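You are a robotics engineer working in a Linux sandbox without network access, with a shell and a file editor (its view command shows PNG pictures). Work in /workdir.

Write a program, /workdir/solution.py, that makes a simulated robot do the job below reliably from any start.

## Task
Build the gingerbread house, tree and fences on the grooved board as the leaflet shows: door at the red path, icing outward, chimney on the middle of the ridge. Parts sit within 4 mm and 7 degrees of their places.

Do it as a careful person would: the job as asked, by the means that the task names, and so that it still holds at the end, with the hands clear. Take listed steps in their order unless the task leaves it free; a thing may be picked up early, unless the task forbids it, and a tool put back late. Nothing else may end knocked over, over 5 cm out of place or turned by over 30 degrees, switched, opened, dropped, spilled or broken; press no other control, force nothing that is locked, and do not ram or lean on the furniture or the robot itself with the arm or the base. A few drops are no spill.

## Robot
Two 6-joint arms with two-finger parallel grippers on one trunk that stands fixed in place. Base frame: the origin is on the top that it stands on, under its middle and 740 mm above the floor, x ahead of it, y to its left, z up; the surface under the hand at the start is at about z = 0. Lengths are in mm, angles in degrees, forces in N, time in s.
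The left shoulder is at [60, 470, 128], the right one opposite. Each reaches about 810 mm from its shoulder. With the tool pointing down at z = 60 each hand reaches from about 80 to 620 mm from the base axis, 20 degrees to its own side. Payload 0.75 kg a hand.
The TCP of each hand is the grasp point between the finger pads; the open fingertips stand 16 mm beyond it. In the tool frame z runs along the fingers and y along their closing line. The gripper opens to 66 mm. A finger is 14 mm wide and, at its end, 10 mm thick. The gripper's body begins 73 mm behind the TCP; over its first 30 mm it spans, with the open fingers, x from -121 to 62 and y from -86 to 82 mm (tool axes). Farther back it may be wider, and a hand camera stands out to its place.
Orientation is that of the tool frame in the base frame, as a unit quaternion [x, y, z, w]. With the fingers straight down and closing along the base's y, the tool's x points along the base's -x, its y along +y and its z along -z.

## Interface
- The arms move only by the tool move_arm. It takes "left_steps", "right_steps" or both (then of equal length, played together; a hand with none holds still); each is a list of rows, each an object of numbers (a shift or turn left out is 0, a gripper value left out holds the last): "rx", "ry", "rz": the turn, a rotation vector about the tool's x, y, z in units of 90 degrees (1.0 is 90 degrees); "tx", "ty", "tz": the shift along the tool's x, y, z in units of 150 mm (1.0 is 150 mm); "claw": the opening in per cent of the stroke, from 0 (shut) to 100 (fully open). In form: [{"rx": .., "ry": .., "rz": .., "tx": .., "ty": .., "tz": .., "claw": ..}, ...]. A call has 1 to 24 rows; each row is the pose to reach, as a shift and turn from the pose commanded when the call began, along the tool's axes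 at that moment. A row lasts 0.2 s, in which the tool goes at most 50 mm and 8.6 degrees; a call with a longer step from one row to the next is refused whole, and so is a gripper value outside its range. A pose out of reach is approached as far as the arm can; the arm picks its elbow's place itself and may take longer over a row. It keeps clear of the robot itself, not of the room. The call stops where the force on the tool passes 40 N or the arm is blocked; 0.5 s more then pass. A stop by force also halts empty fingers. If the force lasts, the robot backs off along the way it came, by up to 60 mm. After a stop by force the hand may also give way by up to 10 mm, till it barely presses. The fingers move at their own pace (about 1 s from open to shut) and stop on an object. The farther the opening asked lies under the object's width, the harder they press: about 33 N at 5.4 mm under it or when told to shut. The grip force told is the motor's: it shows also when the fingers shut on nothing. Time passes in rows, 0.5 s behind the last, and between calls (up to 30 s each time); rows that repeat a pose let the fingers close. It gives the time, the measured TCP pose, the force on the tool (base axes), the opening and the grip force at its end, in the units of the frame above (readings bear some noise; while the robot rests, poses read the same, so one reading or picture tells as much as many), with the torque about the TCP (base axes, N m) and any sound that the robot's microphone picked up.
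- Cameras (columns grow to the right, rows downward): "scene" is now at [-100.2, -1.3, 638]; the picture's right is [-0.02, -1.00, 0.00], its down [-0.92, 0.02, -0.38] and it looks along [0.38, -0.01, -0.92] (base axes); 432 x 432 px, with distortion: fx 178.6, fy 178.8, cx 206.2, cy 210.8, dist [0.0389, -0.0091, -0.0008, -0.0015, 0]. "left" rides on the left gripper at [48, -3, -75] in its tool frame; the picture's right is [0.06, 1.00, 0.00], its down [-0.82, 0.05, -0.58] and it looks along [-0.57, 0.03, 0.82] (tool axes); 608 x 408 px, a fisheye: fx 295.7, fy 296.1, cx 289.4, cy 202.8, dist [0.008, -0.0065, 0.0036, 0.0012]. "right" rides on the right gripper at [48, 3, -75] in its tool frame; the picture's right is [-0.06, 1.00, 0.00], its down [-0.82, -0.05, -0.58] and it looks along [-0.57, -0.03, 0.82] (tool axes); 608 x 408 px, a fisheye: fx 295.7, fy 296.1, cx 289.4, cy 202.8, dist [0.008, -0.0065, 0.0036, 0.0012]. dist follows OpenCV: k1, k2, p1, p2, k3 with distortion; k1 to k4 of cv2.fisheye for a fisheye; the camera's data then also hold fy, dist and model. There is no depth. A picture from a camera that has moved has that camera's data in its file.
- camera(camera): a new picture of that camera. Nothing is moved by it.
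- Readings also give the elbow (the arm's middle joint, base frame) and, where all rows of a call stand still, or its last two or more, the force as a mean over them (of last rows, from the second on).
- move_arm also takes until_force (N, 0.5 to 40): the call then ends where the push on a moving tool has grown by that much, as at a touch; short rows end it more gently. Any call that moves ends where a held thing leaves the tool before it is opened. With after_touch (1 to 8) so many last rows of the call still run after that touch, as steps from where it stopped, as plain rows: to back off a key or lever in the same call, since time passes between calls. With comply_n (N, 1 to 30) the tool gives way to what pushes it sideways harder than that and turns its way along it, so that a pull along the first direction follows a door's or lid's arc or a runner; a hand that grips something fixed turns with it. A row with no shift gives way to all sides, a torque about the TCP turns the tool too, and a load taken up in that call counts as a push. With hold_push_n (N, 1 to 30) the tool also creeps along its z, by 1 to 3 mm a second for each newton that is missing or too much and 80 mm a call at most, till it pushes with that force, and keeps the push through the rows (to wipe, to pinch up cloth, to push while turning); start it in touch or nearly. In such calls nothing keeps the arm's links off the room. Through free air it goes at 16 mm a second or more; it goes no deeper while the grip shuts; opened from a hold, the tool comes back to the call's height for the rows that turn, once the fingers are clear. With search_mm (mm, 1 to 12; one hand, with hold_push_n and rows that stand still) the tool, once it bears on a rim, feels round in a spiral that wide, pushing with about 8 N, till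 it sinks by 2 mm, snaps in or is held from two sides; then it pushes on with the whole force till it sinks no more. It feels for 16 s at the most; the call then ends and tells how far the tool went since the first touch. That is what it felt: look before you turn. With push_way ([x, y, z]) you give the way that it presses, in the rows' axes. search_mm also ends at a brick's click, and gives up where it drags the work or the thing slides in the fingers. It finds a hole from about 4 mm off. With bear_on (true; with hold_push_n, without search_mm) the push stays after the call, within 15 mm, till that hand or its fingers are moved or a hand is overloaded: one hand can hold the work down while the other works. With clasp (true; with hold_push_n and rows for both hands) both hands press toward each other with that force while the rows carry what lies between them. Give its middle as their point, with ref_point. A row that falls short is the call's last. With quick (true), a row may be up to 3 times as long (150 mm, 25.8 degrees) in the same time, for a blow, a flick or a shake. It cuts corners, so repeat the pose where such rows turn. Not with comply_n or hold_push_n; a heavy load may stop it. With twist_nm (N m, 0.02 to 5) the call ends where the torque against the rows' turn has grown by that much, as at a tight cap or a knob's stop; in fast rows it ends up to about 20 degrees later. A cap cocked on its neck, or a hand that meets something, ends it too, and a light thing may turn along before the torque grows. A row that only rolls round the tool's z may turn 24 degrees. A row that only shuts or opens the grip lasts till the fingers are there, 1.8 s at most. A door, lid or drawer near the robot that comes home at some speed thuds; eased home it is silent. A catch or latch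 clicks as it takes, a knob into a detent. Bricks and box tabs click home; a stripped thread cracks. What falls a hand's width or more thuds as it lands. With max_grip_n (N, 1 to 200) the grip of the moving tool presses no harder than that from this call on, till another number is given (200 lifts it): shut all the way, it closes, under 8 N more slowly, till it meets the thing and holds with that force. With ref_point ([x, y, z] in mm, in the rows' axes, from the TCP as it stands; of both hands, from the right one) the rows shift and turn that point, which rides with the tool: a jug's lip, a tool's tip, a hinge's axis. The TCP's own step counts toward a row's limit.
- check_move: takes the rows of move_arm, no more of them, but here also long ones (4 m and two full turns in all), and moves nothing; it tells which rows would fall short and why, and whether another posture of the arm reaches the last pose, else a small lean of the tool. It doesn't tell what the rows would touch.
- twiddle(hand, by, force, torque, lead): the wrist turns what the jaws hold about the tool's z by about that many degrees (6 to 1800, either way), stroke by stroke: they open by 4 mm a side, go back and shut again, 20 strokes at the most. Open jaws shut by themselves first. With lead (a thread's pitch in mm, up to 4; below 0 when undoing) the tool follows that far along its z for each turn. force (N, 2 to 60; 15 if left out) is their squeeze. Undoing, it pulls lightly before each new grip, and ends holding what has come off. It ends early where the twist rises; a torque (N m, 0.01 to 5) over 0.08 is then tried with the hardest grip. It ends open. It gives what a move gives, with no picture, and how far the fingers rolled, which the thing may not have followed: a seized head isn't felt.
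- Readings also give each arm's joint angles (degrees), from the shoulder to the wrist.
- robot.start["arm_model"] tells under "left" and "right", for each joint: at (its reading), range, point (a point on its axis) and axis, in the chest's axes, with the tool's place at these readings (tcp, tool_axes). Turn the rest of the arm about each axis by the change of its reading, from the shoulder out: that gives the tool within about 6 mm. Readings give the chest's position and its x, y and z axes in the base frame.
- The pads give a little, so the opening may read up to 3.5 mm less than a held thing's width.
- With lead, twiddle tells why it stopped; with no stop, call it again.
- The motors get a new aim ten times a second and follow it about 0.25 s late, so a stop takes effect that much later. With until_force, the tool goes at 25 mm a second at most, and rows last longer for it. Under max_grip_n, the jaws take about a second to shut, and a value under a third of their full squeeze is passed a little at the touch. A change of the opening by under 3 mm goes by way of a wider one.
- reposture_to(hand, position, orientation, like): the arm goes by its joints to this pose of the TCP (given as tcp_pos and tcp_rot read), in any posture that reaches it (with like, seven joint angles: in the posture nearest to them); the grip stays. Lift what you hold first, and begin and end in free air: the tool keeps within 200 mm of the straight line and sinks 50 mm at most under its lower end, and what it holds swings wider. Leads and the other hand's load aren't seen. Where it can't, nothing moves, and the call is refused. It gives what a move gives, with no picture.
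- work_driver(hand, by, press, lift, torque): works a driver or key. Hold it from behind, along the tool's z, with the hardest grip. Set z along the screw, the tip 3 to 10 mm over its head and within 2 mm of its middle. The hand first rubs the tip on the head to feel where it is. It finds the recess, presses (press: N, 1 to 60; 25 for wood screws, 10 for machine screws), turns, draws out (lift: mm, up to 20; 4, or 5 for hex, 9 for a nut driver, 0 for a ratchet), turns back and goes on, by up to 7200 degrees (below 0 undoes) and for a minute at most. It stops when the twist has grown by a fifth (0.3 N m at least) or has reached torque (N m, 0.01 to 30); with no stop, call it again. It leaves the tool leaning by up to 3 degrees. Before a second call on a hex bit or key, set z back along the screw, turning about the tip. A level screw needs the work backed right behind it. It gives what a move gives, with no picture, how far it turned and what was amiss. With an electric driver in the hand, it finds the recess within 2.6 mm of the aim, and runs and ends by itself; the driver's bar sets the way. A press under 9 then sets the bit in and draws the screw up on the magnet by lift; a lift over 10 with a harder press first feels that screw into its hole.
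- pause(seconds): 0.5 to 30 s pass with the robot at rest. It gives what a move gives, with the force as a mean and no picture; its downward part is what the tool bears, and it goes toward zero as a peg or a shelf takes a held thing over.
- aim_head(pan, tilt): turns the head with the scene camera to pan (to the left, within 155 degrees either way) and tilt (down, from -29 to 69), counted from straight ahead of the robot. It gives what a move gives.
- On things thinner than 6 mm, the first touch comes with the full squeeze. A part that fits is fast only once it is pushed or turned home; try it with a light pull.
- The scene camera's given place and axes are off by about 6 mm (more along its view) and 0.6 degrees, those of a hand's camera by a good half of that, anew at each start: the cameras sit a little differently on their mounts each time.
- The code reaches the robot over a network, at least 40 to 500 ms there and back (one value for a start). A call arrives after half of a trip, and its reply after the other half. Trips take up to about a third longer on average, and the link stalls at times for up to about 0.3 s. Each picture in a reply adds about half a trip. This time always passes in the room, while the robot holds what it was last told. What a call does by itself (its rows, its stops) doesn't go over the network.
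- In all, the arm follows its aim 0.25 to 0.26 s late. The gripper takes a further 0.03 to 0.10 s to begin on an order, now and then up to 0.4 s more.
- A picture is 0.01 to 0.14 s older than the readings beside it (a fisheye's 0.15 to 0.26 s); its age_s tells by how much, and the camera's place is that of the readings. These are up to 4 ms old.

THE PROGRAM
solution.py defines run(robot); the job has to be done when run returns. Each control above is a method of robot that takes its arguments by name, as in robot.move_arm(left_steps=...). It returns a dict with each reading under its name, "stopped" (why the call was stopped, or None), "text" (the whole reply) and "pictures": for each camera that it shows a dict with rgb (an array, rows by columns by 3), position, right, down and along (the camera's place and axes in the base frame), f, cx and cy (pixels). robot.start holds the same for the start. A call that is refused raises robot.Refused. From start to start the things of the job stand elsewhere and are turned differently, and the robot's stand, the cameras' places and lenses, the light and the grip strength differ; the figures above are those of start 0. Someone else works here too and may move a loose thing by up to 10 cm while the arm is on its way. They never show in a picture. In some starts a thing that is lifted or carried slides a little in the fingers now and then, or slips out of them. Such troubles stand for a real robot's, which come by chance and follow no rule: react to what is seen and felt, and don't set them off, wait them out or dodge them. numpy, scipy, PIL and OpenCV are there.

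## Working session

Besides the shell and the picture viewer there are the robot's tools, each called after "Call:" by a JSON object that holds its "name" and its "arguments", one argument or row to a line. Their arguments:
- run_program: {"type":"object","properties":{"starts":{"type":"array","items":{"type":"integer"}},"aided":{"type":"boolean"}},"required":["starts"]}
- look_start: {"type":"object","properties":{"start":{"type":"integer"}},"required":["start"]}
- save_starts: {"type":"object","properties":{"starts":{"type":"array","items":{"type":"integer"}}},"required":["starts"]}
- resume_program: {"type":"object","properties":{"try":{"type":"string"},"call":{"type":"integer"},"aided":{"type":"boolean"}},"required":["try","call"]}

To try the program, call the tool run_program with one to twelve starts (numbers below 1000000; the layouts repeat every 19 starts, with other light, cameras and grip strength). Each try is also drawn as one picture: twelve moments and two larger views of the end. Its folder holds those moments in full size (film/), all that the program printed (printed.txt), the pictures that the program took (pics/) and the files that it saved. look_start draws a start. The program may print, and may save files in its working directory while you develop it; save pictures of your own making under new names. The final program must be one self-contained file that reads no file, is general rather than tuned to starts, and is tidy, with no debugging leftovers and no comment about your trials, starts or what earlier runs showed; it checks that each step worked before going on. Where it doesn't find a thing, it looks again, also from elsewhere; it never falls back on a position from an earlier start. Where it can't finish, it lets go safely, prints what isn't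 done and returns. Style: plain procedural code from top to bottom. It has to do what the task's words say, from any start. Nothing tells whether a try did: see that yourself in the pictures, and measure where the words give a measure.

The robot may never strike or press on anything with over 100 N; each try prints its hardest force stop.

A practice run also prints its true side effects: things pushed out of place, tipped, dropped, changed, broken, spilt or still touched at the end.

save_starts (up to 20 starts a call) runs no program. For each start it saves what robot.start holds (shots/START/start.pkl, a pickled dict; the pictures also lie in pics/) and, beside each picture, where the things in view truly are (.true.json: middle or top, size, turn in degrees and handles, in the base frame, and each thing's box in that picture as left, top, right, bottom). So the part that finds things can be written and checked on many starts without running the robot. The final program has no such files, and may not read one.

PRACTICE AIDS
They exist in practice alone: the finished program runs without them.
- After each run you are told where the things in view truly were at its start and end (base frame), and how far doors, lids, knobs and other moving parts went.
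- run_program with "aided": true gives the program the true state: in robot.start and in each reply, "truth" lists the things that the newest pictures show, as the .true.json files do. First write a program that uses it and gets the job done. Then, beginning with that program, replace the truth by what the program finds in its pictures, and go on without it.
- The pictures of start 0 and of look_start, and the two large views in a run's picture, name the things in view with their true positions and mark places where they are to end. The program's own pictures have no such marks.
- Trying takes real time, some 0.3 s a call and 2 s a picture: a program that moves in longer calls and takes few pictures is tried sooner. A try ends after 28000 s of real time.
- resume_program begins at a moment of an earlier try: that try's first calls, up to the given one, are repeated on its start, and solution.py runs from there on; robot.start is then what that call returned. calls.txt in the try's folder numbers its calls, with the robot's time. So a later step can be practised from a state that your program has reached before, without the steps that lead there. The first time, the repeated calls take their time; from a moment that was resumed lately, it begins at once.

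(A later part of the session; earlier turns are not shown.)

```bash
cd /workdir; cat src/a_math.py src/b_models.py
```

```text
"""Builds the gingerbread house, the tree and the fences on the grooved board.

Every thing is a small prism model whose pose is fitted to the edges in the hand cameras' pictures. The board
also serves to calibrate the soft arms. One hand carries a part while the other watches it go in.
Lengths are in mm, angles in degrees; poses are 4 x 4 matrices.
"""
import collections
import contextlib
import functools
import itertools

import cv2
import numpy as np
from scipy.ndimage import map_coordinates
from scipy.optimize import least_squares
from scipy.sparse.csgraph import dijkstra
from scipy.spatial.transform import Rotation


class Trouble(Exception):
    """A step did not work."""


class Unseen(Trouble):
    """A thing was not seen where it was sought."""


# ---------------------------------------------------------------- poses and cameras


def pose(p=(0, 0, 0), R=np.eye(3)):
    T = np.eye(4)
    T[:3, :3], T[:3, 3] = R, p
    return T


def twist(v):
    """The pose of a shift v[:3] and a rotation vector v[3:]."""
    return pose(v[:3], cv2.Rodrigues(np.radians(np.array(v[3:], float)))[0])


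def untwist(T):
    return np.r_[T[:3, 3], Rotation.from_matrix(T[:3, :3]).as_rotvec(degrees=True)]


def shift(x=0.0, y=0.0, z=0.0):
    return pose((x, y, z))


def turn(x=0.0, y=0.0, z=0.0):
    return twist((0, 0, 0, x, y, z))


def inv(T):
    return pose(-T[:3, :3].T @ T[:3, 3], T[:3, :3].T)


def apply(T, points):
    return np.asarray(points, float) @ T[:3, :3].T + T[:3, 3]


def unit(v):
    return v / (np.linalg.norm(v, axis=-1, keepdims=True) + 1e-12)


def length(v):
    return np.linalg.norm(v, axis=-1)


def cross(a, b):
    return a[..., [1, 2, 0]] * b[..., [2, 0, 1]] - a[..., [2, 0, 1]] * b[..., [1, 2, 0]]


def gap(A, B):
    """Distance and angle between two poses."""
    v = untwist(inv(A) @ B)
    return np.linalg.norm(v[:3]), np.linalg.norm(v[3:])


def heading(T):
    return np.degrees(np.arctan2(T[1, 0], T[0, 0]))


def frame(p, columns):
    u, _, v = np.linalg.svd(np.array(columns, float).T)
    return pose(p, u @ v)


def camera_pose(pic):
    return frame(pic["position"], (pic["right"], pic["down"], pic["along"]))


def project(pic, X):
    """Pixels of points given in the camera's frame."""
    k = pic["dist"]
    if pic["model"] == "fisheye":
        r = np.hypot(X[..., 0], X[..., 1]) + 1e-9
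        t = np.minimum(np.arctan2(r, X[..., 2]), 1.5)
        s = t * (1 + t ** 2 * (k[0] + t ** 2 * (k[1] + t ** 2 * (k[2] + t ** 2 * k[3])))) / r
        x, y = X[..., 0] * s, X[..., 1] * s
    else:
        x0, y0 = (np.clip(X[..., i] / np.maximum(X[..., 2], 1), -1.6, 1.6) for i in (0, 1))
        r2 = x0 ** 2 + y0 ** 2
        s = 1 + r2 * (k[0] + r2 * (k[1] + r2 * k[4]))
        x = x0 * s + 2 * k[2] * x0 * y0 + k[3] * (r2 + 2 * x0 ** 2)
        y = y0 * s + 2 * k[3] * x0 * y0 + k[2] * (r2 + 2 * y0 ** 2)
    return np.stack([pic["f"] * x + pic["cx"], pic["fy"] * y + pic["cy"]], -1)


def pixel_rays(pic, uv):
    """Unit rays through pixels, in the camera's frame."""
    x, y, k = (uv[..., 0] - pic["cx"]) / pic["f"], (uv[..., 1] - pic["cy"]) / pic["fy"], pic["dist"]
    terms = k if pic["model"] == "fisheye" else (k[0], k[1], k[4], 0)
    t = d = np.hypot(x, y) + 1e-9
    for _ in range(4):
        t = d / (1 + t ** 2 * (terms[0] + t ** 2 * (terms[1] + t ** 2 * (terms[2] + t ** 2 * terms[3]))))
    t = t if pic["model"] == "fisheye" else np.arctan(t)
    return np.stack([np.sin(t) * x / d, np.sin(t) * y / d, np.cos(t)], -1)
# ---------------------------------------------------------------- models
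# A plate's frame has its origin in the middle of the lower edge, z up and the icing toward -y.

KINDS = ("ginger", "green", "wood", "cloth", "icing", "red", "white", "groove", "chamfer", "iced", "plain")
THICK = 7.0
UPRIGHT = turn(x=90)
GROOVES = ((-40, -20, 72.7), (-40, 70, 72.7), (-100, -76, 25.7), (20, -76, 25.7), (93, 35, 12.7))
GROOVE_HALF, CHAMFER = 3.85, 2.0
SLOPE = 51.3
HALF_OUTLINES = {
    "gable": [(70.5, 0), (72, 1.5), (72, 68.7), (69, 70.7), (60.4, 63.5), (46.1, 81.3), (46.1, 41.7), (37.9, 41.7),
              (37.9, 83.5), (35.9, 85.3), (35.9, 94.1), (0, 138.9)],
    "wall": [(38.9, 0), (40.9, 2), (40.9, 28), (49.1, 28), (49.1, 2), (51.1, 0), (62.5, 0), (62.5, 55.8)],
    "roof": [(62, 0), (62, 92.8)],
    "fence": [(23.5, 0), (25, 1.5), (25, 14), (34, 14), (34, 42), (27, 48.8), (20, 42), (20, 35.8), (16, 35.8),
              (16, 42), (9, 48.8), (2, 42), (2, 35.8)],
    "lower": [(10.5, 0), (12, 1.5), (12, 22), (32, 22), (17, 46), (26, 46), (12, 70.2), (6.1, 70.2), (4.1, 68.2),
              (4.1, 45)],
    "upper": [(4.1, 30.7), (4.1, 2), (6.1, 0), (12, 0), (12, 8), (32, 8), (17, 32), (26, 32), (12, 56.2), (18, 56.2),
              (0, 86)],
    "chimney": [(0, 22), (17.4, 0), (18, 0), (18, 48.7)],
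}
DOOR = [(-13.5, 15.3), (13.5, 15.3)] + [(13.5 * np.cos(a), 43.5 + 13.5 * np.sin(a)) for a in np.linspace(0, np.pi, 9)]
PAGE = shift(y=-97) @ turn(x=63.2)  # the leaflet's printed side, and the middles of the dark pictures on it
PICTURES = np.array([(-60, 235), (38, 235), (138, 233), (-152, 120), (-58, 143), (38, 143), (132, 140), (-107, 62), (83, 60)])
KNOB_AT, KNOB_RADIUS, KNOB_HEIGHT = 46.5, 9.0, 18.0


def mirrored(half):
    return list(half) + [(-x, z) for x, z in half[::-1] if x]


def rectangle(x0, x1, y0, y1):
    return [(x0, y0), (x1, y0), (x1, y1), (x0, y1)]


def circle(radius, y=0.0):
    return [(radius * np.cos(a), y + radius * np.sin(a)) for a in np.arange(12) * np.pi / 6]


def prism(outline, z0, z1, colour, at=np.eye(4), hole=None, tracked=True):
    """An anticlockwise outline in the x-y plane of the frame `at`, drawn out from z0 to z1."""
    loops = [np.array(outline, float)] + ([np.array(hole, float)[::-1]] if hole else [])
    a, b = np.vstack(loops), np.vstack([np.roll(loop, -1, 0) for loop in loops])
    return dict(loops=loops, a=a, b=b, low=np.r_[a.min(0), z0], high=np.r_[a.max(0), z1], at=at, colour=colour,
                tracked=tracked)


def edge_samples(a, b, face, side, kind, spacing):
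    """Rows of point, direction, the normals of the two faces that meet there, and the kind of edge."""
    a, b = np.array(a, float), np.array(b, float)
    span, way = length(b - a) - 2, unit(b - a)
    count = max(1, int(span / spacing)) * (span > 1.5)
    return [np.r_[a + way * (1 + (i + 0.5) * span / count), way, face, side, KINDS.index(kind)] for i in range(count)]


def prism_edges(pr, spacing):
    rows, z0, z1 = [], pr["low"][2], pr["high"][2]
    for loop in pr["loops"]:
        ways = unit(np.roll(loop, -1, 0) - loop)
        normals = np.c_[ways[:, 1], -ways[:, 0], np.zeros(len(loop))]
        for i, (a, b) in enumerate(zip(loop, np.roll(loop, -1, 0))):
            rows += edge_samples((*a, z1), (*b, z1), (0, 0, 1), normals[i], pr["colour"], spacing)
            rows += edge_samples((*a, z0), (*b, z0), (0, 0, -1), normals[i], pr["colour"], spacing)
            if np.cross(normals[i - 1], normals[i])[2] > 0:
                rows += edge_samples((*a, z0), (*a, z1), normals[i - 1], normals[i], pr["colour"], spacing)
    rows = np.array(rows)
    rows[:, :3] = apply(pr["at"], rows[:, :3])
    for i in (3, 6, 9):
        rows[:, i:i + 3] = rows[:, i:i + 3] @ pr["at"][:3, :3].T
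    return rows


def inside_outline(pr, xy):
    a, b, x, y = pr["a"], pr["b"], xy[:, :1], xy[:, 1:2]
    spans = (a[:, 1] > y) != (b[:, 1] > y)
    cut = a[:, 0] + (y - a[:, 1]) * (b[:, 0] - a[:, 0]) / (b[:, 1] - a[:, 1] + 1e-12)
    return (spans & (x < cut)).sum(1) % 2 == 1


def surface_points(pr, spacing):
    rim = np.vstack([np.linspace(a, b, int(length(b - a) / spacing) + 1, endpoint=False)
                     for a, b in zip(pr["a"], pr["b"])])
    x, y, z = (np.linspace(a, b, int((b - a) / spacing / 2) + 2) for a, b in zip(pr["low"], pr["high"]))
    face = np.array(list(itertools.product(x, y)))
    layers = [(rim, level) for level in z] + [(face[inside_outline(pr, face)], level) for level in z[[0, -1]]]
    return apply(pr["at"], np.vstack([np.c_[xy, np.full(len(xy), level)] for xy, level in layers]))


def model(prisms, spacing=2.5, marks=(), paint=(), trim=()):
    """A thing's prisms, the samples of its edges that are sought in pictures, and points on its surface.

    Paint only gives a colour, and trim only hides what lies behind it.
    """
    edges = [prism_edges(pr, spacing) for pr in prisms if pr["tracked"]] + ([np.array(marks)] if marks else [])
    points = np.vstack([surface_points(pr, 1.6 * spacing) for pr in prisms])
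    return dict(prisms=[*prisms, *trim], paint=list(paint), edges=np.vstack(edges), points=points,
                box=np.array([points.min(0), points.max(0)]))


def plate(name, colour="ginger", hole=None, extra=(), trim=()):
    slab = prism(mirrored(HALF_OUTLINES[name]), -THICK / 2, THICK / 2, colour, UPRIGHT, hole)
    return model([slab, *extra], trim=trim)


def board_model():
    marks, up = [], np.array([0, 0, 1.0])

    def ring(corners, z, kind):
        for a, b in zip(corners, corners[1:] + corners[:1]):
            out = unit(np.array([b[1] - a[1], a[0] - b[0], 0.0]))
            sloped = unit(up - out)
            face, side = {"red": (up, out), "chamfer": (up, sloped), "groove": (sloped, -out)}[kind]
            marks.extend(edge_samples((*a, z), (*b, z), face, side, kind, 4))

    path = rectangle(-55, -25, -99, -27)
    ring(path, 0.2, "red")
    for x, y, half in GROOVES:
        ring(rectangle(x - half, x + half, y - GROOVE_HALF, y + GROOVE_HALF), -CHAMFER, "groove")
        w, h = half + CHAMFER, GROOVE_HALF + CHAMFER
        ring(rectangle(x - w, x + w, y - h, y + h), 0, "chamfer")
    return model([prism(rectangle(-140, 140, -100, 100), -20, 0, "white")], 4, marks, [prism(path, 0, 0.2, "red")])


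def make_models():
    knob = prism(circle(KNOB_RADIUS, KNOB_AT), THICK / 2, THICK / 2 + KNOB_HEIGHT, "red", UPRIGHT, tracked=False)
    stack = prism(mirrored(HALF_OUTLINES["chimney"]), -10.8, 10.8, "ginger", UPRIGHT)
    lattice = prism(rectangle(-57, 57, 5, 87), THICK / 2, THICK / 2 + 2.3, "iced", UPRIGHT)
    cap = prism(rectangle(-19, 19, -11.8, 11.8), 49.2, 52.6, "icing")
    return {
        "board": board_model(),
        "wall rack": model([prism(rectangle(-85, 85, -105, 105), -18, 0, "wood")], 4),
        "roof rack": model([prism(rectangle(-100, 100, -105, 105), -18, 0, "wood")], 4),
        "door gable": plate("gable", hole=DOOR), "window gable": plate("gable", hole=circle(11.5, 50)),
        "wall": plate("wall"), "roof": plate("roof", extra=[knob], trim=[lattice]), "fence": plate("fence"),
        "lower tree": plate("lower", "green"), "upper tree": plate("upper", "green"),
        "chimney": model([stack, cap], 2),
        "leaflet": model([prism([(-97, 0), (97, 0), (37, 265)], -210, 210, "plain", turn(z=90) @ UPRIGHT)], 7,
                         paint=[prism(circle(42), 0, 4, "iced", PAGE @ shift(*spot)) for spot in PICTURES]),
        "heap": model([prism(circle(100), 0, 60, "cloth"), prism(circle(60), 60, 135, "cloth")], 9),
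    }


MODELS = make_models()


def cast(pr, T, eye, rays):
    """How far each ray from `eye` goes to a prism of a thing at T (inf where it misses)."""
    back = inv(T @ pr["at"])
    o, d = apply(back, eye), rays @ back[:3, :3].T + 1e-9
    t0, t1 = (pr["low"] - o) / d, (pr["high"] - o) / d
    near, far = np.minimum(t0, t1), np.maximum(t0, t1)
    result = np.full(len(rays), np.inf)
    m = np.flatnonzero(np.maximum(near.max(1), 0) < far.min(1))
    if len(m):
        d, enter, leave = d[m], near[m, 2], far[m, 2]
        on_cap = inside_outline(pr, o[:2] + d[:, :2] * enter[:, None]) & (enter > 0)
        e, w = pr["b"] - pr["a"], pr["a"] - o[:2]
        det = d[:, :1] * e[:, 1] - d[:, 1:2] * e[:, 0] + 1e-12
        t = (w[:, 0] * e[:, 1] - w[:, 1] * e[:, 0]) / det
        s = (w[:, 0] * d[:, 1:2] - w[:, 1] * d[:, :1]) / det
        t[(s < 0) | (s > 1) | (t < np.maximum(enter, 0)[:, None]) | (t > leave[:, None])] = np.inf
        result[m] = np.where(on_cap, enter, t.min(1))
    return result


def first_hits(things, eye, rays, painted=False):
    """Depth and colour index of what each ray meets first, among (model, pose) pairs."""
    depth, colour = np.full(len(rays), np.inf), np.full(len(rays), -1)
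    for shape, T in things:
        for pr in shape["prisms"] + shape["paint"] * painted:
            t = cast(pr, T, eye, rays)
            colour[t < depth] = KINDS.index(pr["colour"])
            depth = np.minimum(depth, t)
    return depth, colour


# A finger's half width and thickness along the tool's z, and the boxes of the hand's body, in the tool's frame.
FINGER_Z = np.array([-73, -62, -50, -40, -30, -20, -10, 0, 8, 16.0])
FINGER_WIDE = np.array([20, 27, 28, 24, 20.3, 16.5, 13.8, 11, 8.8, 6.5])
FINGER_THICK = np.array([27, 27, 27, 26, 23.5, 20, 16, 12, 10, 8.0])
BODY = np.array([((-22, -86, -103), (22, 86, -73)), ((-36, -38, -215), (34, 38, -78)),
                 ((-121, -23, -147), (-36, 23, -87)), ((34, -12, -90), (62, 12, -61))], float)


def corners(box):
    return np.array(list(itertools.product(*np.transpose(box))))


def finger_boxes(opening):
    """Both fingers as stacks of eight-cornered slices, in the tool's frame."""
    return [np.array([(sx * FINGER_WIDE[k], side * (opening / 2 + out * FINGER_THICK[k]), FINGER_Z[k])
                      for k in (i, i + 1) for sx in (-1, 1) for out in (0, 1)])
            for side in (-1, 1) for i in range(len(FINGER_Z) - 1)]


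def box_distance(box, P):
    return length(np.maximum(np.maximum(box[0] - P, P - box[1]), 0))


def hand_distance(P, opening):
    """How far points, given in the tool's frame, lie from the fingers and the body of the hand."""
    x, y, z = abs(P[:, 0]), abs(P[:, 1]) - opening / 2, P[:, 2]
    outside = np.c_[0.95 * (x - np.interp(z, FINGER_Z, FINGER_WIDE)),
                    np.maximum(-y, 0.95 * (y - np.interp(z, FINGER_Z, FINGER_THICK))),
                    np.maximum(z - FINGER_Z[-1], FINGER_Z[0] - z)]
    return np.min([length(np.maximum(outside, 0))] + [box_distance(box, P) for box in BODY], 0)
```

```bash
cd /workdir; cat src/c_vision.py src/d_arms.py
```

```text
# ---------------------------------------------------------------- fitting models to pictures

FAR = 1e4
DARK = np.log(32)  # an edge whose inner side is darker need not show
GAMMA = 2.2  # a lens blurs the light itself, not the pixels' values


def ramp(x, low, high):
    return np.clip((x - low) / (high - low), 0, 1)


def colour_ratios(rgb):
    logs = np.log(cv2.GaussianBlur(rgb, (0, 0), 0.6) + 6)
    return logs[..., 0] - logs[..., 1], logs[..., 1] - logs[..., 2]


def colour_cast(pic):
    """The tint of a camera, taken from the bright and nearly grey pixels."""
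    rgb = pic["rgb"].astype(np.float32)
    a, b = colour_ratios(rgb)
    grey = (rgb.mean(2) > np.percentile(rgb.mean(2), 75)) & (abs(a) < 0.25) & (abs(b) < 0.25)
    return np.median(a[grey]), np.median(b[grey])


def lens_range(pic):
    """How far each pixel sees: nowhere in the dark corners of a fisheye's picture."""
    v, u = np.ogrid[:len(pic["rgb"]), :len(pic["rgb"][0])]
    dark = (np.hypot(u - pic["cx"], v - pic["cy"]) > 1.1 * pic["f"]) & (pic["model"] == "fisheye")
    return np.where(dark, 0, FAR).astype(np.float32)


def make_view(pic, tint):
    """A picture with, for each colour of the models, a map of how well each pixel fits it."""
    rgb = pic["rgb"].astype(np.float32)
    a, b = colour_ratios(rgb)
    a, b = a - tint[0], b - tint[1]
    value = rgb.mean(2)
    warm, off = 0.64 * a + 0.77 * b, 0.77 * a - 0.64 * b
    brown = ramp(-abs(off + 0.03), -0.28, -0.18) * ramp(value, 14, 22)
    grey = ramp(-np.hypot(a, b), -0.26, -0.16)
    maps = dict(ginger=brown * ramp(warm, 0.55, 0.67), wood=brown * ramp(warm, 0.17, 0.3) * ramp(-warm, -0.67, -0.55),
                green=ramp(-a, 0.25, 0.42) * ramp(b + 0.45 * a, 0.07, 0.16) * ramp(value, 14, 22),
                red=ramp(off, 0.28, 0.45) * ramp(a, 0.4, 0.55), grey=grey, light=np.log(value + 6))
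    return dict(pic=pic, rgb=rgb, maps=maps, range=lens_range(pic))


def hide_boxes(view, boxes, to_camera, margin):
    """Cuts the pixels' range short where parts of an arm stand in the way."""
    cover = np.full_like(view["range"], FAR)
    clouds = [apply(to_camera, ((box[:, None] + box[None]) / 2).reshape(-1, 3)) for box in boxes]
    for X in sorted(clouds, key=lambda X: -length(X).min()):
        if X[:, 2].max() > 0:
            outline = cv2.convexHull(project(view["pic"], X[X[:, 2] > 0]).round().astype(np.int32))
            cv2.fillConvexPoly(cover, outline, max(length(X).min() - 6, 0))
    brush = cv2.getStructuringElement(cv2.MORPH_ELLIPSE, (2 * margin + 1,) * 2)
    view["range"] = np.minimum(view["range"], cv2.erode(cover, brush))


def in_sight(view, uv, distance, border=6):
    rows, columns = view["range"].shape
    u, v = uv[..., 0].round().astype(int), uv[..., 1].round().astype(int)
    within = (u >= border) & (u < columns - border) & (v >= border) & (v < rows - border)
    return within & (view["range"][v.clip(0, rows - 1), u.clip(0, columns - 1)] > distance)


def lookup(image, uv):
    return cv2.remap(image, uv[..., 0].astype(np.float32), uv[..., 1].astype(np.float32), cv2.INTER_LINEAR,
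                     borderMode=cv2.BORDER_REPLICATE)


def visible_edges(view, camera, shape, T, things):
    """The edge samples of one thing that should show in a view, with their pixels and outward normals."""
    pic, edges, to_camera = view["pic"], shape["edges"], inv(camera) @ T
    sight = unit(inv(to_camera)[:3, 3] - edges[:, :3])
    face, side, kind = (sight * edges[:, 6:9]).sum(1), (sight * edges[:, 9:12]).sum(1), edges[:, 12].astype(int)
    flat = kind >= KINDS.index("red")
    top_rim = (kind == KINDS.index("white")) & (edges[:, 8] > 0.9) & ((side < 0) | (side > 0.2))
    marks = flat & (kind != KINDS.index("white"))
    chosen = np.where(flat, (face > 0.15) & (top_rim | marks), face * side < 0)
    edges, kind, flat = edges[chosen], kind[chosen], flat[chosen]
    X = apply(to_camera, edges[:, :3])
    uv = project(pic, X)
    way = project(pic, apply(to_camera, edges[:, :3] + edges[:, 3:6])) - uv
    normal = unit(way[:, ::-1] * (1, -1))
    outward = edges[:, 9:12] + edges[:, 6:9] * ~flat[:, None]
    outward[flat, 2] = 0
    normal *= np.sign(((project(pic, apply(to_camera, edges[:, :3] + 0.2 * outward)) - uv) * normal).sum(1))[:, None]
    ok = (X[:, 2] > 10) & in_sight(view, uv, length(X)) & (length(way) * length(X) > 90)
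    edges, kind, flat, X, uv, normal = (v[ok] for v in (edges, kind, flat, X, uv, normal))
    probes = np.vstack([pixel_rays(pic, uv + normal * s) for s in (-2.5, -0.7, 1, 3.5)]) @ camera[:3, :3].T
    depth, colour = (v.reshape(4, -1) for v in first_hits(things, camera[:3, 3], probes))
    distance = length(X)
    bare = (colour[:2] == KINDS.index("white")).all(0) & np.isin(colour[2:], (-1, KINDS.index("white"))).all(0)
    beyond = np.where(colour[2:] == KINDS.index("iced"), KINDS.index("ginger"), colour[2:])
    alone = (colour[:2] == kind).all(0) & (beyond != kind).all(0) & (depth[1:] > distance - 10).all(0)
    ok = np.where(flat, bare | ((kind == KINDS.index("white")) & (colour[:2] == kind).all(0)
                                & (depth[2:] > distance).all(0)), alone)
    return dict(P=edges[ok, :3], kind=kind[ok], uv=uv[ok], normal=normal[ok], distance=distance[ok])


def find_edges(view, seen, reach):
    """Searches along each sample's normal; gives the offsets in pixels, NaN where no such edge is near."""
    steps = np.arange(-reach - 3, reach + 3.1, 0.5)
    uv = seen["uv"][:, None] + seen["normal"][:, None] * steps[:, None]
    maps, kind = view["maps"], seen["kind"]
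    score = np.zeros((len(uv), len(steps) - 12))
    for k in np.unique(kind):
        m, name = kind == k, KINDS[k]
        if name in maps:
            fit = lookup(maps[name], uv[m])
            score[m] = (fit[:, 1:-11] + fit[:, 4:-8] - fit[:, 8:-4] - fit[:, 11:-1]) / 2
        else:
            light, grey = lookup(maps["light"], uv[m]), lookup(maps["grey"], uv[m])
            drop = light[:, 4:-8] - light[:, 8:-4]
            bright = ramp(light, 4.3, 4.6)
            if name == "white":  # the rim of the board's top, not that of the dimmer side under it
                bright *= ramp(light - np.maximum.accumulate(light, 1), -0.22, -0.1)
            if name in ("white", "icing"):
                score[m] = np.minimum(drop, 0.5) * 5 * grey[:, 1:-11] * bright[:, 2:-10]
            elif name == "groove" or reach < 2:
                score[m] = drop * 3 * grey[:, 1:-11] * grey[:, 11:-1]
    clear = in_sight(view, uv, seen["distance"][:, None], 2)
    score *= clear[:, 1:-11] & clear[:, 11:-1]
    best = (score * (1 - 0.4 * (steps[6:-6] / reach) ** 2)).argmax(1)
    found = score[np.arange(len(uv)), best] > 0.45
    fine = np.arange(-2.5, 2.6, 0.25)
    uv = seen["uv"][:, None] + seen["normal"][:, None] * (steps[best + 6][:, None] + fine)[..., None]
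    colours = np.stack([map_coordinates(view["rgb"][..., c], [uv[..., 1], uv[..., 0]], order=1) for c in range(3)], -1)
    contrast = colours[:, 0] - colours[:, -1]
    colours **= np.where(kind == KINDS.index("groove"), 1, GAMMA)[:, None, None]
    profile = (colours * unit(colours[:, :1] - colours[:, -1:])).sum(2)
    slope = profile[:, :-4] - profile[:, 4:]
    weight = np.maximum(slope - 0.6 * slope.max(1, keepdims=True), 0)
    offset = steps[best + 6] + (weight * fine[2:-2]).sum(1) / (weight.sum(1) + 1e-9)
    found &= (np.linalg.norm(contrast, axis=1) > 10) & (abs(offset) < reach + 0.3)
    return np.where(found, offset, np.nan)


def node(T, parent=None, shape=None, sigma=None):
    """A pose relative to its parent; sigma tells how far it may be off along and about its own axes."""
    return dict(T=T, parent=parent, shape=shape, sigma=sigma)


def placed_at(nodes, name):
    n = nodes[name]
    return n["T"] if n["parent"] is None else placed_at(nodes, n["parent"]) @ n["T"]


def lineage(nodes, name):
    return [] if name is None else [name] + lineage(nodes, nodes[name]["parent"])


def solids(nodes):
    return [(n["shape"], placed_at(nodes, name)) for name, n in nodes.items() if n["shape"]]


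def link_slopes(nodes, free, points, ways, name, other):
    """How far points of one node move along `ways`, against another node, when the free poses change."""
    J = np.zeros((len(points), 6 * len(free)))
    for sign, start in ((1, name), (-1, other)):
        for link in set(lineage(nodes, start)) & set(free):
            T, i = placed_at(nodes, link), 6 * free.index(link)
            J[:, i:i + 6] += sign * np.c_[ways @ T[:3, :3], np.radians(cross(points - T[:3, 3], ways) @ T[:3, :3])]
    return J


def edge_slopes(nodes, free, view, camera, name, seen):
    """Pixels of edge samples, and how far they move along their normals when the free poses change."""
    C, points = placed_at(nodes, camera), apply(placed_at(nodes, name), seen["P"])
    X = apply(inv(C), points)
    uv = project(view["pic"], X)
    ways = np.stack([((project(view["pic"], X + 0.05 * e) - uv) * seen["normal"]).sum(1) for e in np.eye(3)], 1)
    return uv, link_slopes(nodes, free, points, ways @ C[:3, :3].T / 0.05, name, camera)


def loose_links(nodes, names):
    """The nodes that may move under the named ones, and the weights of their present poses."""
    free = sorted({link for name in names for link in lineage(nodes, name) if nodes[link]["sigma"] is not None})
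    return free, np.concatenate([1 / np.array(nodes[name]["sigma"], float) ** 2 for name in free])


def fit(given, views, tracked, reaches):
    """A copy of the nodes, moved till the tracked things' edges lie on those in the views ({camera node: view}).

    Each tracked node is also told how many of its samples should show and how many do.
    """
    nodes = {name: dict(n) for name, n in given.items()}
    free, stiffness = loose_links(nodes, [*tracked, *views])
    for reach in reaches:
        things, matches = solids(nodes), []
        for name in tracked:
            nodes[name].update(shown=0, matched=0)
            for camera, view in views.items():
                seen = visible_edges(view, placed_at(nodes, camera), nodes[name]["shape"], placed_at(nodes, name), things)
                if len(seen["P"]):
                    offset = find_edges(view, seen, reach)
                    lit = lookup(view["maps"]["light"], (seen["uv"] - 1.5 * seen["normal"])[None])[0] > DARK
                    faint = (seen["kind"] == KINDS.index("icing")) | ~lit
                    nodes[name]["shown"] += ((seen["kind"] != KINDS.index("chamfer")) & ~(faint & np.isnan(offset))).sum()
                    seen["target"] = seen["uv"] + seen["normal"] * offset[:, None]
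                    seen = {key: value[np.isfinite(offset)] for key, value in seen.items()}
                    matches.append((view, camera, name, seen))
        for scale in np.geomspace(reach, max(0.5, reach / 5), 4):
            data = np.zeros((len(stiffness),) * 2)
            pull = -stiffness * np.concatenate([untwist(inv(given[name]["T"]) @ nodes[name]["T"]) for name in free])
            for view, camera, name, seen in matches:
                uv, J = edge_slopes(nodes, free, view, camera, name, seen)
                seen["miss"] = ((seen["target"] - uv) * seen["normal"]).sum(1)
                weight = 1 / (1 + (seen["miss"] / scale) ** 2) ** 2 / max(1, scale) ** 2
                data += (J * weight[:, None]).T @ J
                pull += J.T @ (weight * seen["miss"])
            for name, step in zip(free, np.linalg.solve(data + np.diag(stiffness), pull).reshape(-1, 6)):
                nodes[name]["T"] = nodes[name]["T"] @ twist(step)
    for _, _, name, seen in matches:
        nodes[name]["matched"] += ((abs(seen["miss"]) < 1) & (seen["kind"] != KINDS.index("chamfer"))).sum()
    for i, name in enumerate(free):
        nodes[name]["information"] = data[6 * i:6 * i + 6, 6 * i:6 * i + 6]
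    return nodes


def foreseen_error(nodes, view, camera, tracked, other):
    """By how many mm the first tracked thing's place against another node would be in doubt after such a view."""
    free, stiffness = loose_links(nodes, [*tracked, camera])
    data, things, count = np.diag(stiffness), solids(nodes), []
    for name in tracked:
        seen = visible_edges(view, placed_at(nodes, camera), nodes[name]["shape"], placed_at(nodes, name), things)
        J = edge_slopes(nodes, free, view, camera, name, seen)[1]
        data += J.T @ J
        count.append(len(J))
    points = np.repeat(apply(placed_at(nodes, tracked[0]), corners(nodes[tracked[0]]["shape"]["box"])), 3, 0)
    J = link_slopes(nodes, free, points, np.tile(np.eye(3), (8, 1)), tracked[0], other)
    return np.sqrt(np.trace(J @ np.linalg.solve(data, J.T)) / 8) + 15 / (count[0] + 1)


def is_reversed(view, camera, shape, T):
    """Whether a gingerbread plate at T shows icing on what should be its back, or none on its front."""
    slab, to_camera = shape["prisms"][0], inv(camera) @ T @ UPRIGHT
    xy = np.array(list(itertools.product(*map(np.arange, slab["low"][:2], slab["high"][:2]))))
    xy, side = xy[np.all([inside_outline(slab, xy + step) for step in circle(4)], 0)], np.sign(inv(to_camera)[2, 3])
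    X = apply(to_camera, np.insert(xy, 2, side * THICK / 2, 1))
    uv = project(view["pic"], X)
    iced = (lookup(view["maps"]["ginger"], uv[None])[0] < 0.5) & in_sight(view, uv, length(X))
    return (iced.mean() > 0.025) != (side > 0)


# ---------------------------------------------------------------- searching for things by their colours

TABLE = np.array([(40, -600, -1), (720, 600, 300)], float)


def table_points(eye, rays, z=0.0):
    return eye + rays * ((z - eye[2]) / np.minimum(rays[:, 2], -1e-3))[:, None]


def hunt_leaflet(view, camera):
    """The pose at which the leaflet's pictures lie on dark spots with blank paper beside them, and how well they do."""
    light = cv2.GaussianBlur(view["maps"]["light"], (0, 0), 1.5)
    points = apply(PAGE, np.insert(PICTURES[:, None] + [(0, 0), (-52, 8), (52, 8)], 2, 0, 2))

    def best_of(*ranges):
        tries = np.array(list(itertools.product(*ranges)))
        X = np.einsum("nij,pkj->npki", Rotation.from_euler("z", tries[:, 2:], degrees=True).as_matrix(), points)
        uv = project(view["pic"], apply(inv(camera), X + (tries * (1, 1, 0))[:, None, None]))
        shade = map_coordinates(light, [uv[..., 1], uv[..., 0]], order=0)
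        contrast = shade[..., 1:].min(2) - shade[..., 0]
        scores = np.where(in_sight(view, uv, FAR / 2).all(2), np.minimum(contrast, 0.15 + 0.1 * contrast), 0).mean(1)
        return tries[scores.argmax()], scores.max()

    rough = best_of(range(300, 760, 12), range(-600, 600, 12), range(-135, -40, 6))[0]
    (x, y, angle), score = best_of(*(middle + np.arange(-5, 6) * step for middle, step in zip(rough, (2, 2, 1))))
    return shift(x, y) @ turn(z=angle), score


def colour_evidence(view, camera, things, height):
    """For each pixel: its ray, how well it fits each colour, and the depth and fit of what is known to be there."""
    eye, size, fits = camera[:3, 3], view["range"].shape, {k: image.ravel() for k, image in view["maps"].items()}
    uv = np.stack(np.meshgrid(*map(np.arange, size[::-1])), -1).reshape(-1, 2)
    rays = pixel_rays(view["pic"], uv) @ camera[:3, :3].T
    depth, colour = first_hits(things, eye, rays, True)
    usable = (box_distance(TABLE, table_points(eye, rays, 2 * height)) == 0) | (colour >= 0)
    usable &= (view["range"].ravel() == FAR) & (fits["light"] > 3)
    grey, bright = fits["grey"], ramp(fits["light"] - np.percentile(fits["light"][usable & (colour < 0)], 40), 0.15, 0.3)
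    fits.update(cloth=(1 - grey) * (1 - np.max([fits[k] for k in ("ginger", "green", "wood", "red")], 0)),
                ginger=np.maximum(fits["ginger"], 0.6 * fits["wood"]), wood=np.maximum(fits["wood"], 0.7 * fits["ginger"]),
                white=grey * bright, icing=grey * bright, plain=grey * (1 - bright) + 0.2 * (1 - grey))
    fits["iced"] = np.maximum(fits["ginger"], fits["icing"])
    fits = np.array([fits.get(k, fits["plain"]) for k in KINDS]) * usable
    return dict(uv=uv, rays=rays, eye=eye, fits=fits, depth=depth, known=fits[colour, np.arange(len(uv))])


def blobs(view, evidence, kind, height):
    """Middles, at that height, and areas of the patches of a colour that no known thing explains; largest first."""
    places = table_points(evidence["eye"], evidence["rays"], height)
    mask = (evidence["fits"][KINDS.index(kind)] - evidence["known"] > 0.45) & (box_distance(TABLE, places) == 0)
    mask &= length(places - evidence["eye"]) < evidence["depth"] + 40
    mask = cv2.morphologyEx(mask.reshape(view["range"].shape).astype(np.uint8), cv2.MORPH_OPEN, np.ones((2, 2)))
    count, labels = cv2.connectedComponents(cv2.dilate(mask, np.ones((5, 5))))
    labels, area = (labels * mask).ravel(), (length(places - evidence["eye"]) / view["pic"]["f"]) ** 2
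    if view["pic"]["model"] != "fisheye":
        area *= np.cos(np.arctan(length(evidence["uv"] - (view["pic"]["cx"], view["pic"]["cy"])) / view["pic"]["f"])) ** 3
    sizes = np.bincount(labels, area, count)
    return [(np.average(places[labels == i], 0, area[labels == i]), sizes[i]) for i in np.argsort(-sizes) if i]


def hunt(view, camera, pieces, stances, kind, known):
    """Likely poses of a group of (model, pose) pieces on the table, best first, by drawing it over the picture.

    Tried are all turns of each stance, about each unexplained patch of the group's colour `kind`.
    """
    points = np.vstack([apply(T, surface_points(pr, 4)) for shape, T in pieces
                        for pr in shape["prisms"] + shape["paint"] if pr["colour"] == kind])
    middle = points.mean(0)
    radius = max(length(apply(T, shape["points"]) - middle).max() for shape, T in pieces)
    least = 0.03 * np.prod(np.sort(np.ptp(points, axis=0))[1:])
    height, eye, found = apply(stances[0], middle)[2], camera[:3, 3], []
    evidence = colour_evidence(view, camera, known, height)
    for place, area in blobs(view, evidence, kind, height)[:4]:
        near = np.flatnonzero(length(cross(evidence["rays"], place - eye)) < 1.25 * radius + 15)
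        near = near[(evidence["uv"][near] % max(1, int((len(near) / 1800) ** 0.5)) == 0).all(1)]

        def pose_of(stance, guess):
            return shift(*guess[:2]) @ turn(z=guess[2]) @ shift(*-apply(stance, middle)[:2]) @ stance

        def gain(stance, guess):
            T = pose_of(stance, guess)
            depth, colour = first_hits([(shape, T @ at) for shape, at in pieces], eye, evidence["rays"][near], True)
            front = depth < evidence["depth"][near]
            weights = np.where(np.isin(colour, (KINDS.index("red"), KINDS.index("green"))), 3, 1) * front
            return (weights * (evidence["fits"][colour, near] - evidence["known"][near])).mean()

        for stance in stances if area > least else ():
            x, y, _ = table_points(eye, unit(place - eye)[None], apply(stance, middle)[2])[0]
            guesses = np.array([(x, y, angle) for angle in range(0, 360, 15)])
            first = np.array([gain(stance, guess) for guess in guesses])
            peaks = first >= np.maximum(np.roll(first, 1), np.roll(first, -1))
            for guess in guesses[list({*np.argsort(-first)[:3], *np.argsort(-first - peaks)[:3]})]:
                best, step = gain(stance, guess), np.array([radius / 5, radius / 5, 8])
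                while step[2] > 0.9:
                    tries = guess + np.vstack([np.diag(step), -np.diag(step)])
                    gains = [gain(stance, g) for g in tries]
                    if max(gains) > best:
                        best, guess = max(gains), tries[np.argmax(gains)]
                    else:
                        step /= 2
                found.append((best, pose_of(stance, guess)))
    found.sort(key=lambda pair: -pair[0])
    return [(score, T) for i, (score, T) in enumerate(found) if all(max(gap(T, U)) > 8 for _, U in found[:i])]
# ---------------------------------------------------------------- arms: kinematics and calibration

HANDS = ("left", "right")
JOINTS = [0, 1, 3, 4, 5, 6]
UPPER_ARM, FOREARM, HAND_LENGTH = np.array([59.55, 0, 300]), 300.0, 199.8
JOINT_RANGE = np.array([(-45, -45, 17, -125, 12, -171), (120, 67, 155, 125, 121, 171)], float)
DOWN = turn(y=180)
# How far the readings may be off: joint zeros, joints' give per N m of weight, the camera's mount.
ERROR_SIGMA = np.array([1.5] * 6 + [0.02, 0.1, 0.2, 1.0, 1.0, 0.02] + [2.5] * 3 + [0.4] * 3)
ARMS = {}


def chain(arm, q):
    """The tool's pose at joint angles q, and a point on each joint's axis and its direction."""
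    R, p, points, axes = np.eye(3), arm["shoulder"], [], []
    links = ((0, 0, 0), UPPER_ARM, (0, 0, FOREARM * 2 / 3), (0, 0, FOREARM / 3), (0, 0, 100), (0, 0, HAND_LENGTH - 100))
    for axis, angle, link in zip(arm["axes"], np.radians(q), links):
        points.append(p)
        axes.append(R @ axis)
        R = R @ cv2.Rodrigues(axis * angle)[0]
        p = p + R @ link
    return pose(p, R), np.array(points), np.array(axes)


def solve(arm, T):
    """The joint angles for a tool pose, or for many; a pose out of reach gives an elbow out of range."""
    T, upper, offset = np.asarray(T), np.linalg.norm(UPPER_ARM), np.arctan2(UPPER_ARM[0], UPPER_ARM[2])
    x, y, z = (T[..., :3, 3] - HAND_LENGTH * T[..., :3, 2] - arm["shoulder"]).T
    cosine = (x * x + y * y + z * z - upper ** 2 - FOREARM ** 2) / (2 * upper * FOREARM)
    fold = np.where(cosine < 1, np.arccos(cosine.clip(-1, 1)), -1)
    swing = np.arctan2(y, x)
    lean = np.arctan2(np.hypot(x, y), z) - np.arctan2(FOREARM * np.sin(fold), upper + FOREARM * np.cos(fold))
    M = Rotation.from_euler("ZY", np.stack([swing, lean + fold], -1)).inv().as_matrix() @ T[..., :3, :3]
    wrist = (np.arctan2(M[..., 1, 2], M[..., 0, 2]), np.arccos(M[..., 2, 2].clip(-1, 1)),
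             np.arctan2(M[..., 2, 1], -M[..., 2, 0]))
    return np.degrees(np.stack([swing, lean - offset, fold + offset, *wrist], -1)) * arm["axes"].sum(1)


def jacobian(T, points, axes):
    return np.r_[np.radians(cross(axes, T[:3, 3] - points)).T, axes.T]


def weight_torques(arm, q):
    T, points, axes = chain(arm, q)
    middles = np.vstack([(points[1:5] + points[2:6]) / 2, apply(T, (-10, 0, -100))])
    weights = np.outer((0.8, 0.8, 0.4, 0.3, 0.7), (0, 0, -0.00981))
    return np.array([axes[i] @ cross(middles[max(i - 1, 0):] - points[i], weights[max(i - 1, 0):]).sum(0)
                     for i in range(6)])


def bend(arm, q):
    """By how much the joints truly stand off their readings."""
    return arm["errors"][:6] + arm["errors"][6:12] * weight_torques(arm, q)


def true_tool(arm, q=None):
    q = arm["q"] if q is None else q
    return chain(arm, q + bend(arm, q))[0]


def joints_for(arm, T):
    """The readings at which the tool truly is at T."""
    q = solve(arm, T)
    return q - bend(arm, q - bend(arm, q))


def camera_mount(arm):
    return arm["mount"] @ twist(arm["errors"][12:])


def read_joints(arm, reply):
    """The joint readings, refined by the finer reading of the tool's position."""
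    q = np.array(reply[arm["hand"] + "_joint angles"], float)[JOINTS]
    T, points, axes = chain(arm, q)
    J = jacobian(T, points, axes)[:3]
    return q + J.T @ np.linalg.solve(J @ J.T + 9 * np.eye(3), reply[arm["hand"] + "_tcp_pos"] - T[:3, 3])


def leeway(q):
    """By how many degrees joint angles lie within their ranges; the stretched elbow counts less."""
    return np.minimum((q - JOINT_RANGE[0]) * (1, 1, 0.4, 1, 0.5, 1), JOINT_RANGE[1] - q).min(-1)


def make_arm(robot, hand):
    start, side = robot.start, 1 if hand == "left" else -1
    given, chest = start["arm_model"][hand], frame(start["chest position"], start["chest axes"])
    roll, pitch = (0, 0, -side), (0, 1, 0)
    return dict(robot=robot, hand=hand, side=side, other=HANDS[hand == "left"], errors=np.zeros(18), sightings=[],
                shut=False, shoulder=apply(chest, given["point"][1]),
                axes=np.array([roll, pitch, pitch, roll, pitch, roll], float),
                mount=inv(chest @ frame(given["tcp"], given["tool_axes"])) @ camera_pose(start["pictures"][hand]),
                tint=colour_cast(start["pictures"][hand]), lens=start["pictures"][hand])


def adjust(arms, board):
    """Fits the arms' errors and the board's place to all sightings; gives the board's pose and the misfit."""
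    def misses(x):
        T, rows = board @ twist((x[0], x[1], 0, 0, 0, x[2])), [x[:3] / 50]
        for arm, errors in zip(arms, x[3:].reshape(-1, 18)):
            arm["errors"] = errors
            rows.append(errors / ERROR_SIGMA)
            rows += [weight @ untwist(inv(true_tool(arm, q) @ camera_mount(arm) @ seen) @ T)
                     for q, seen, weight in arm["sightings"]]
        return np.concatenate(rows)

    x = least_squares(misses, np.concatenate([np.zeros(3)] + [arm["errors"] for arm in arms]), ftol=1e-3).x
    return board @ twist((x[0], x[1], 0, 0, 0, x[2])), np.sqrt(np.mean(misses(x) ** 2))
```

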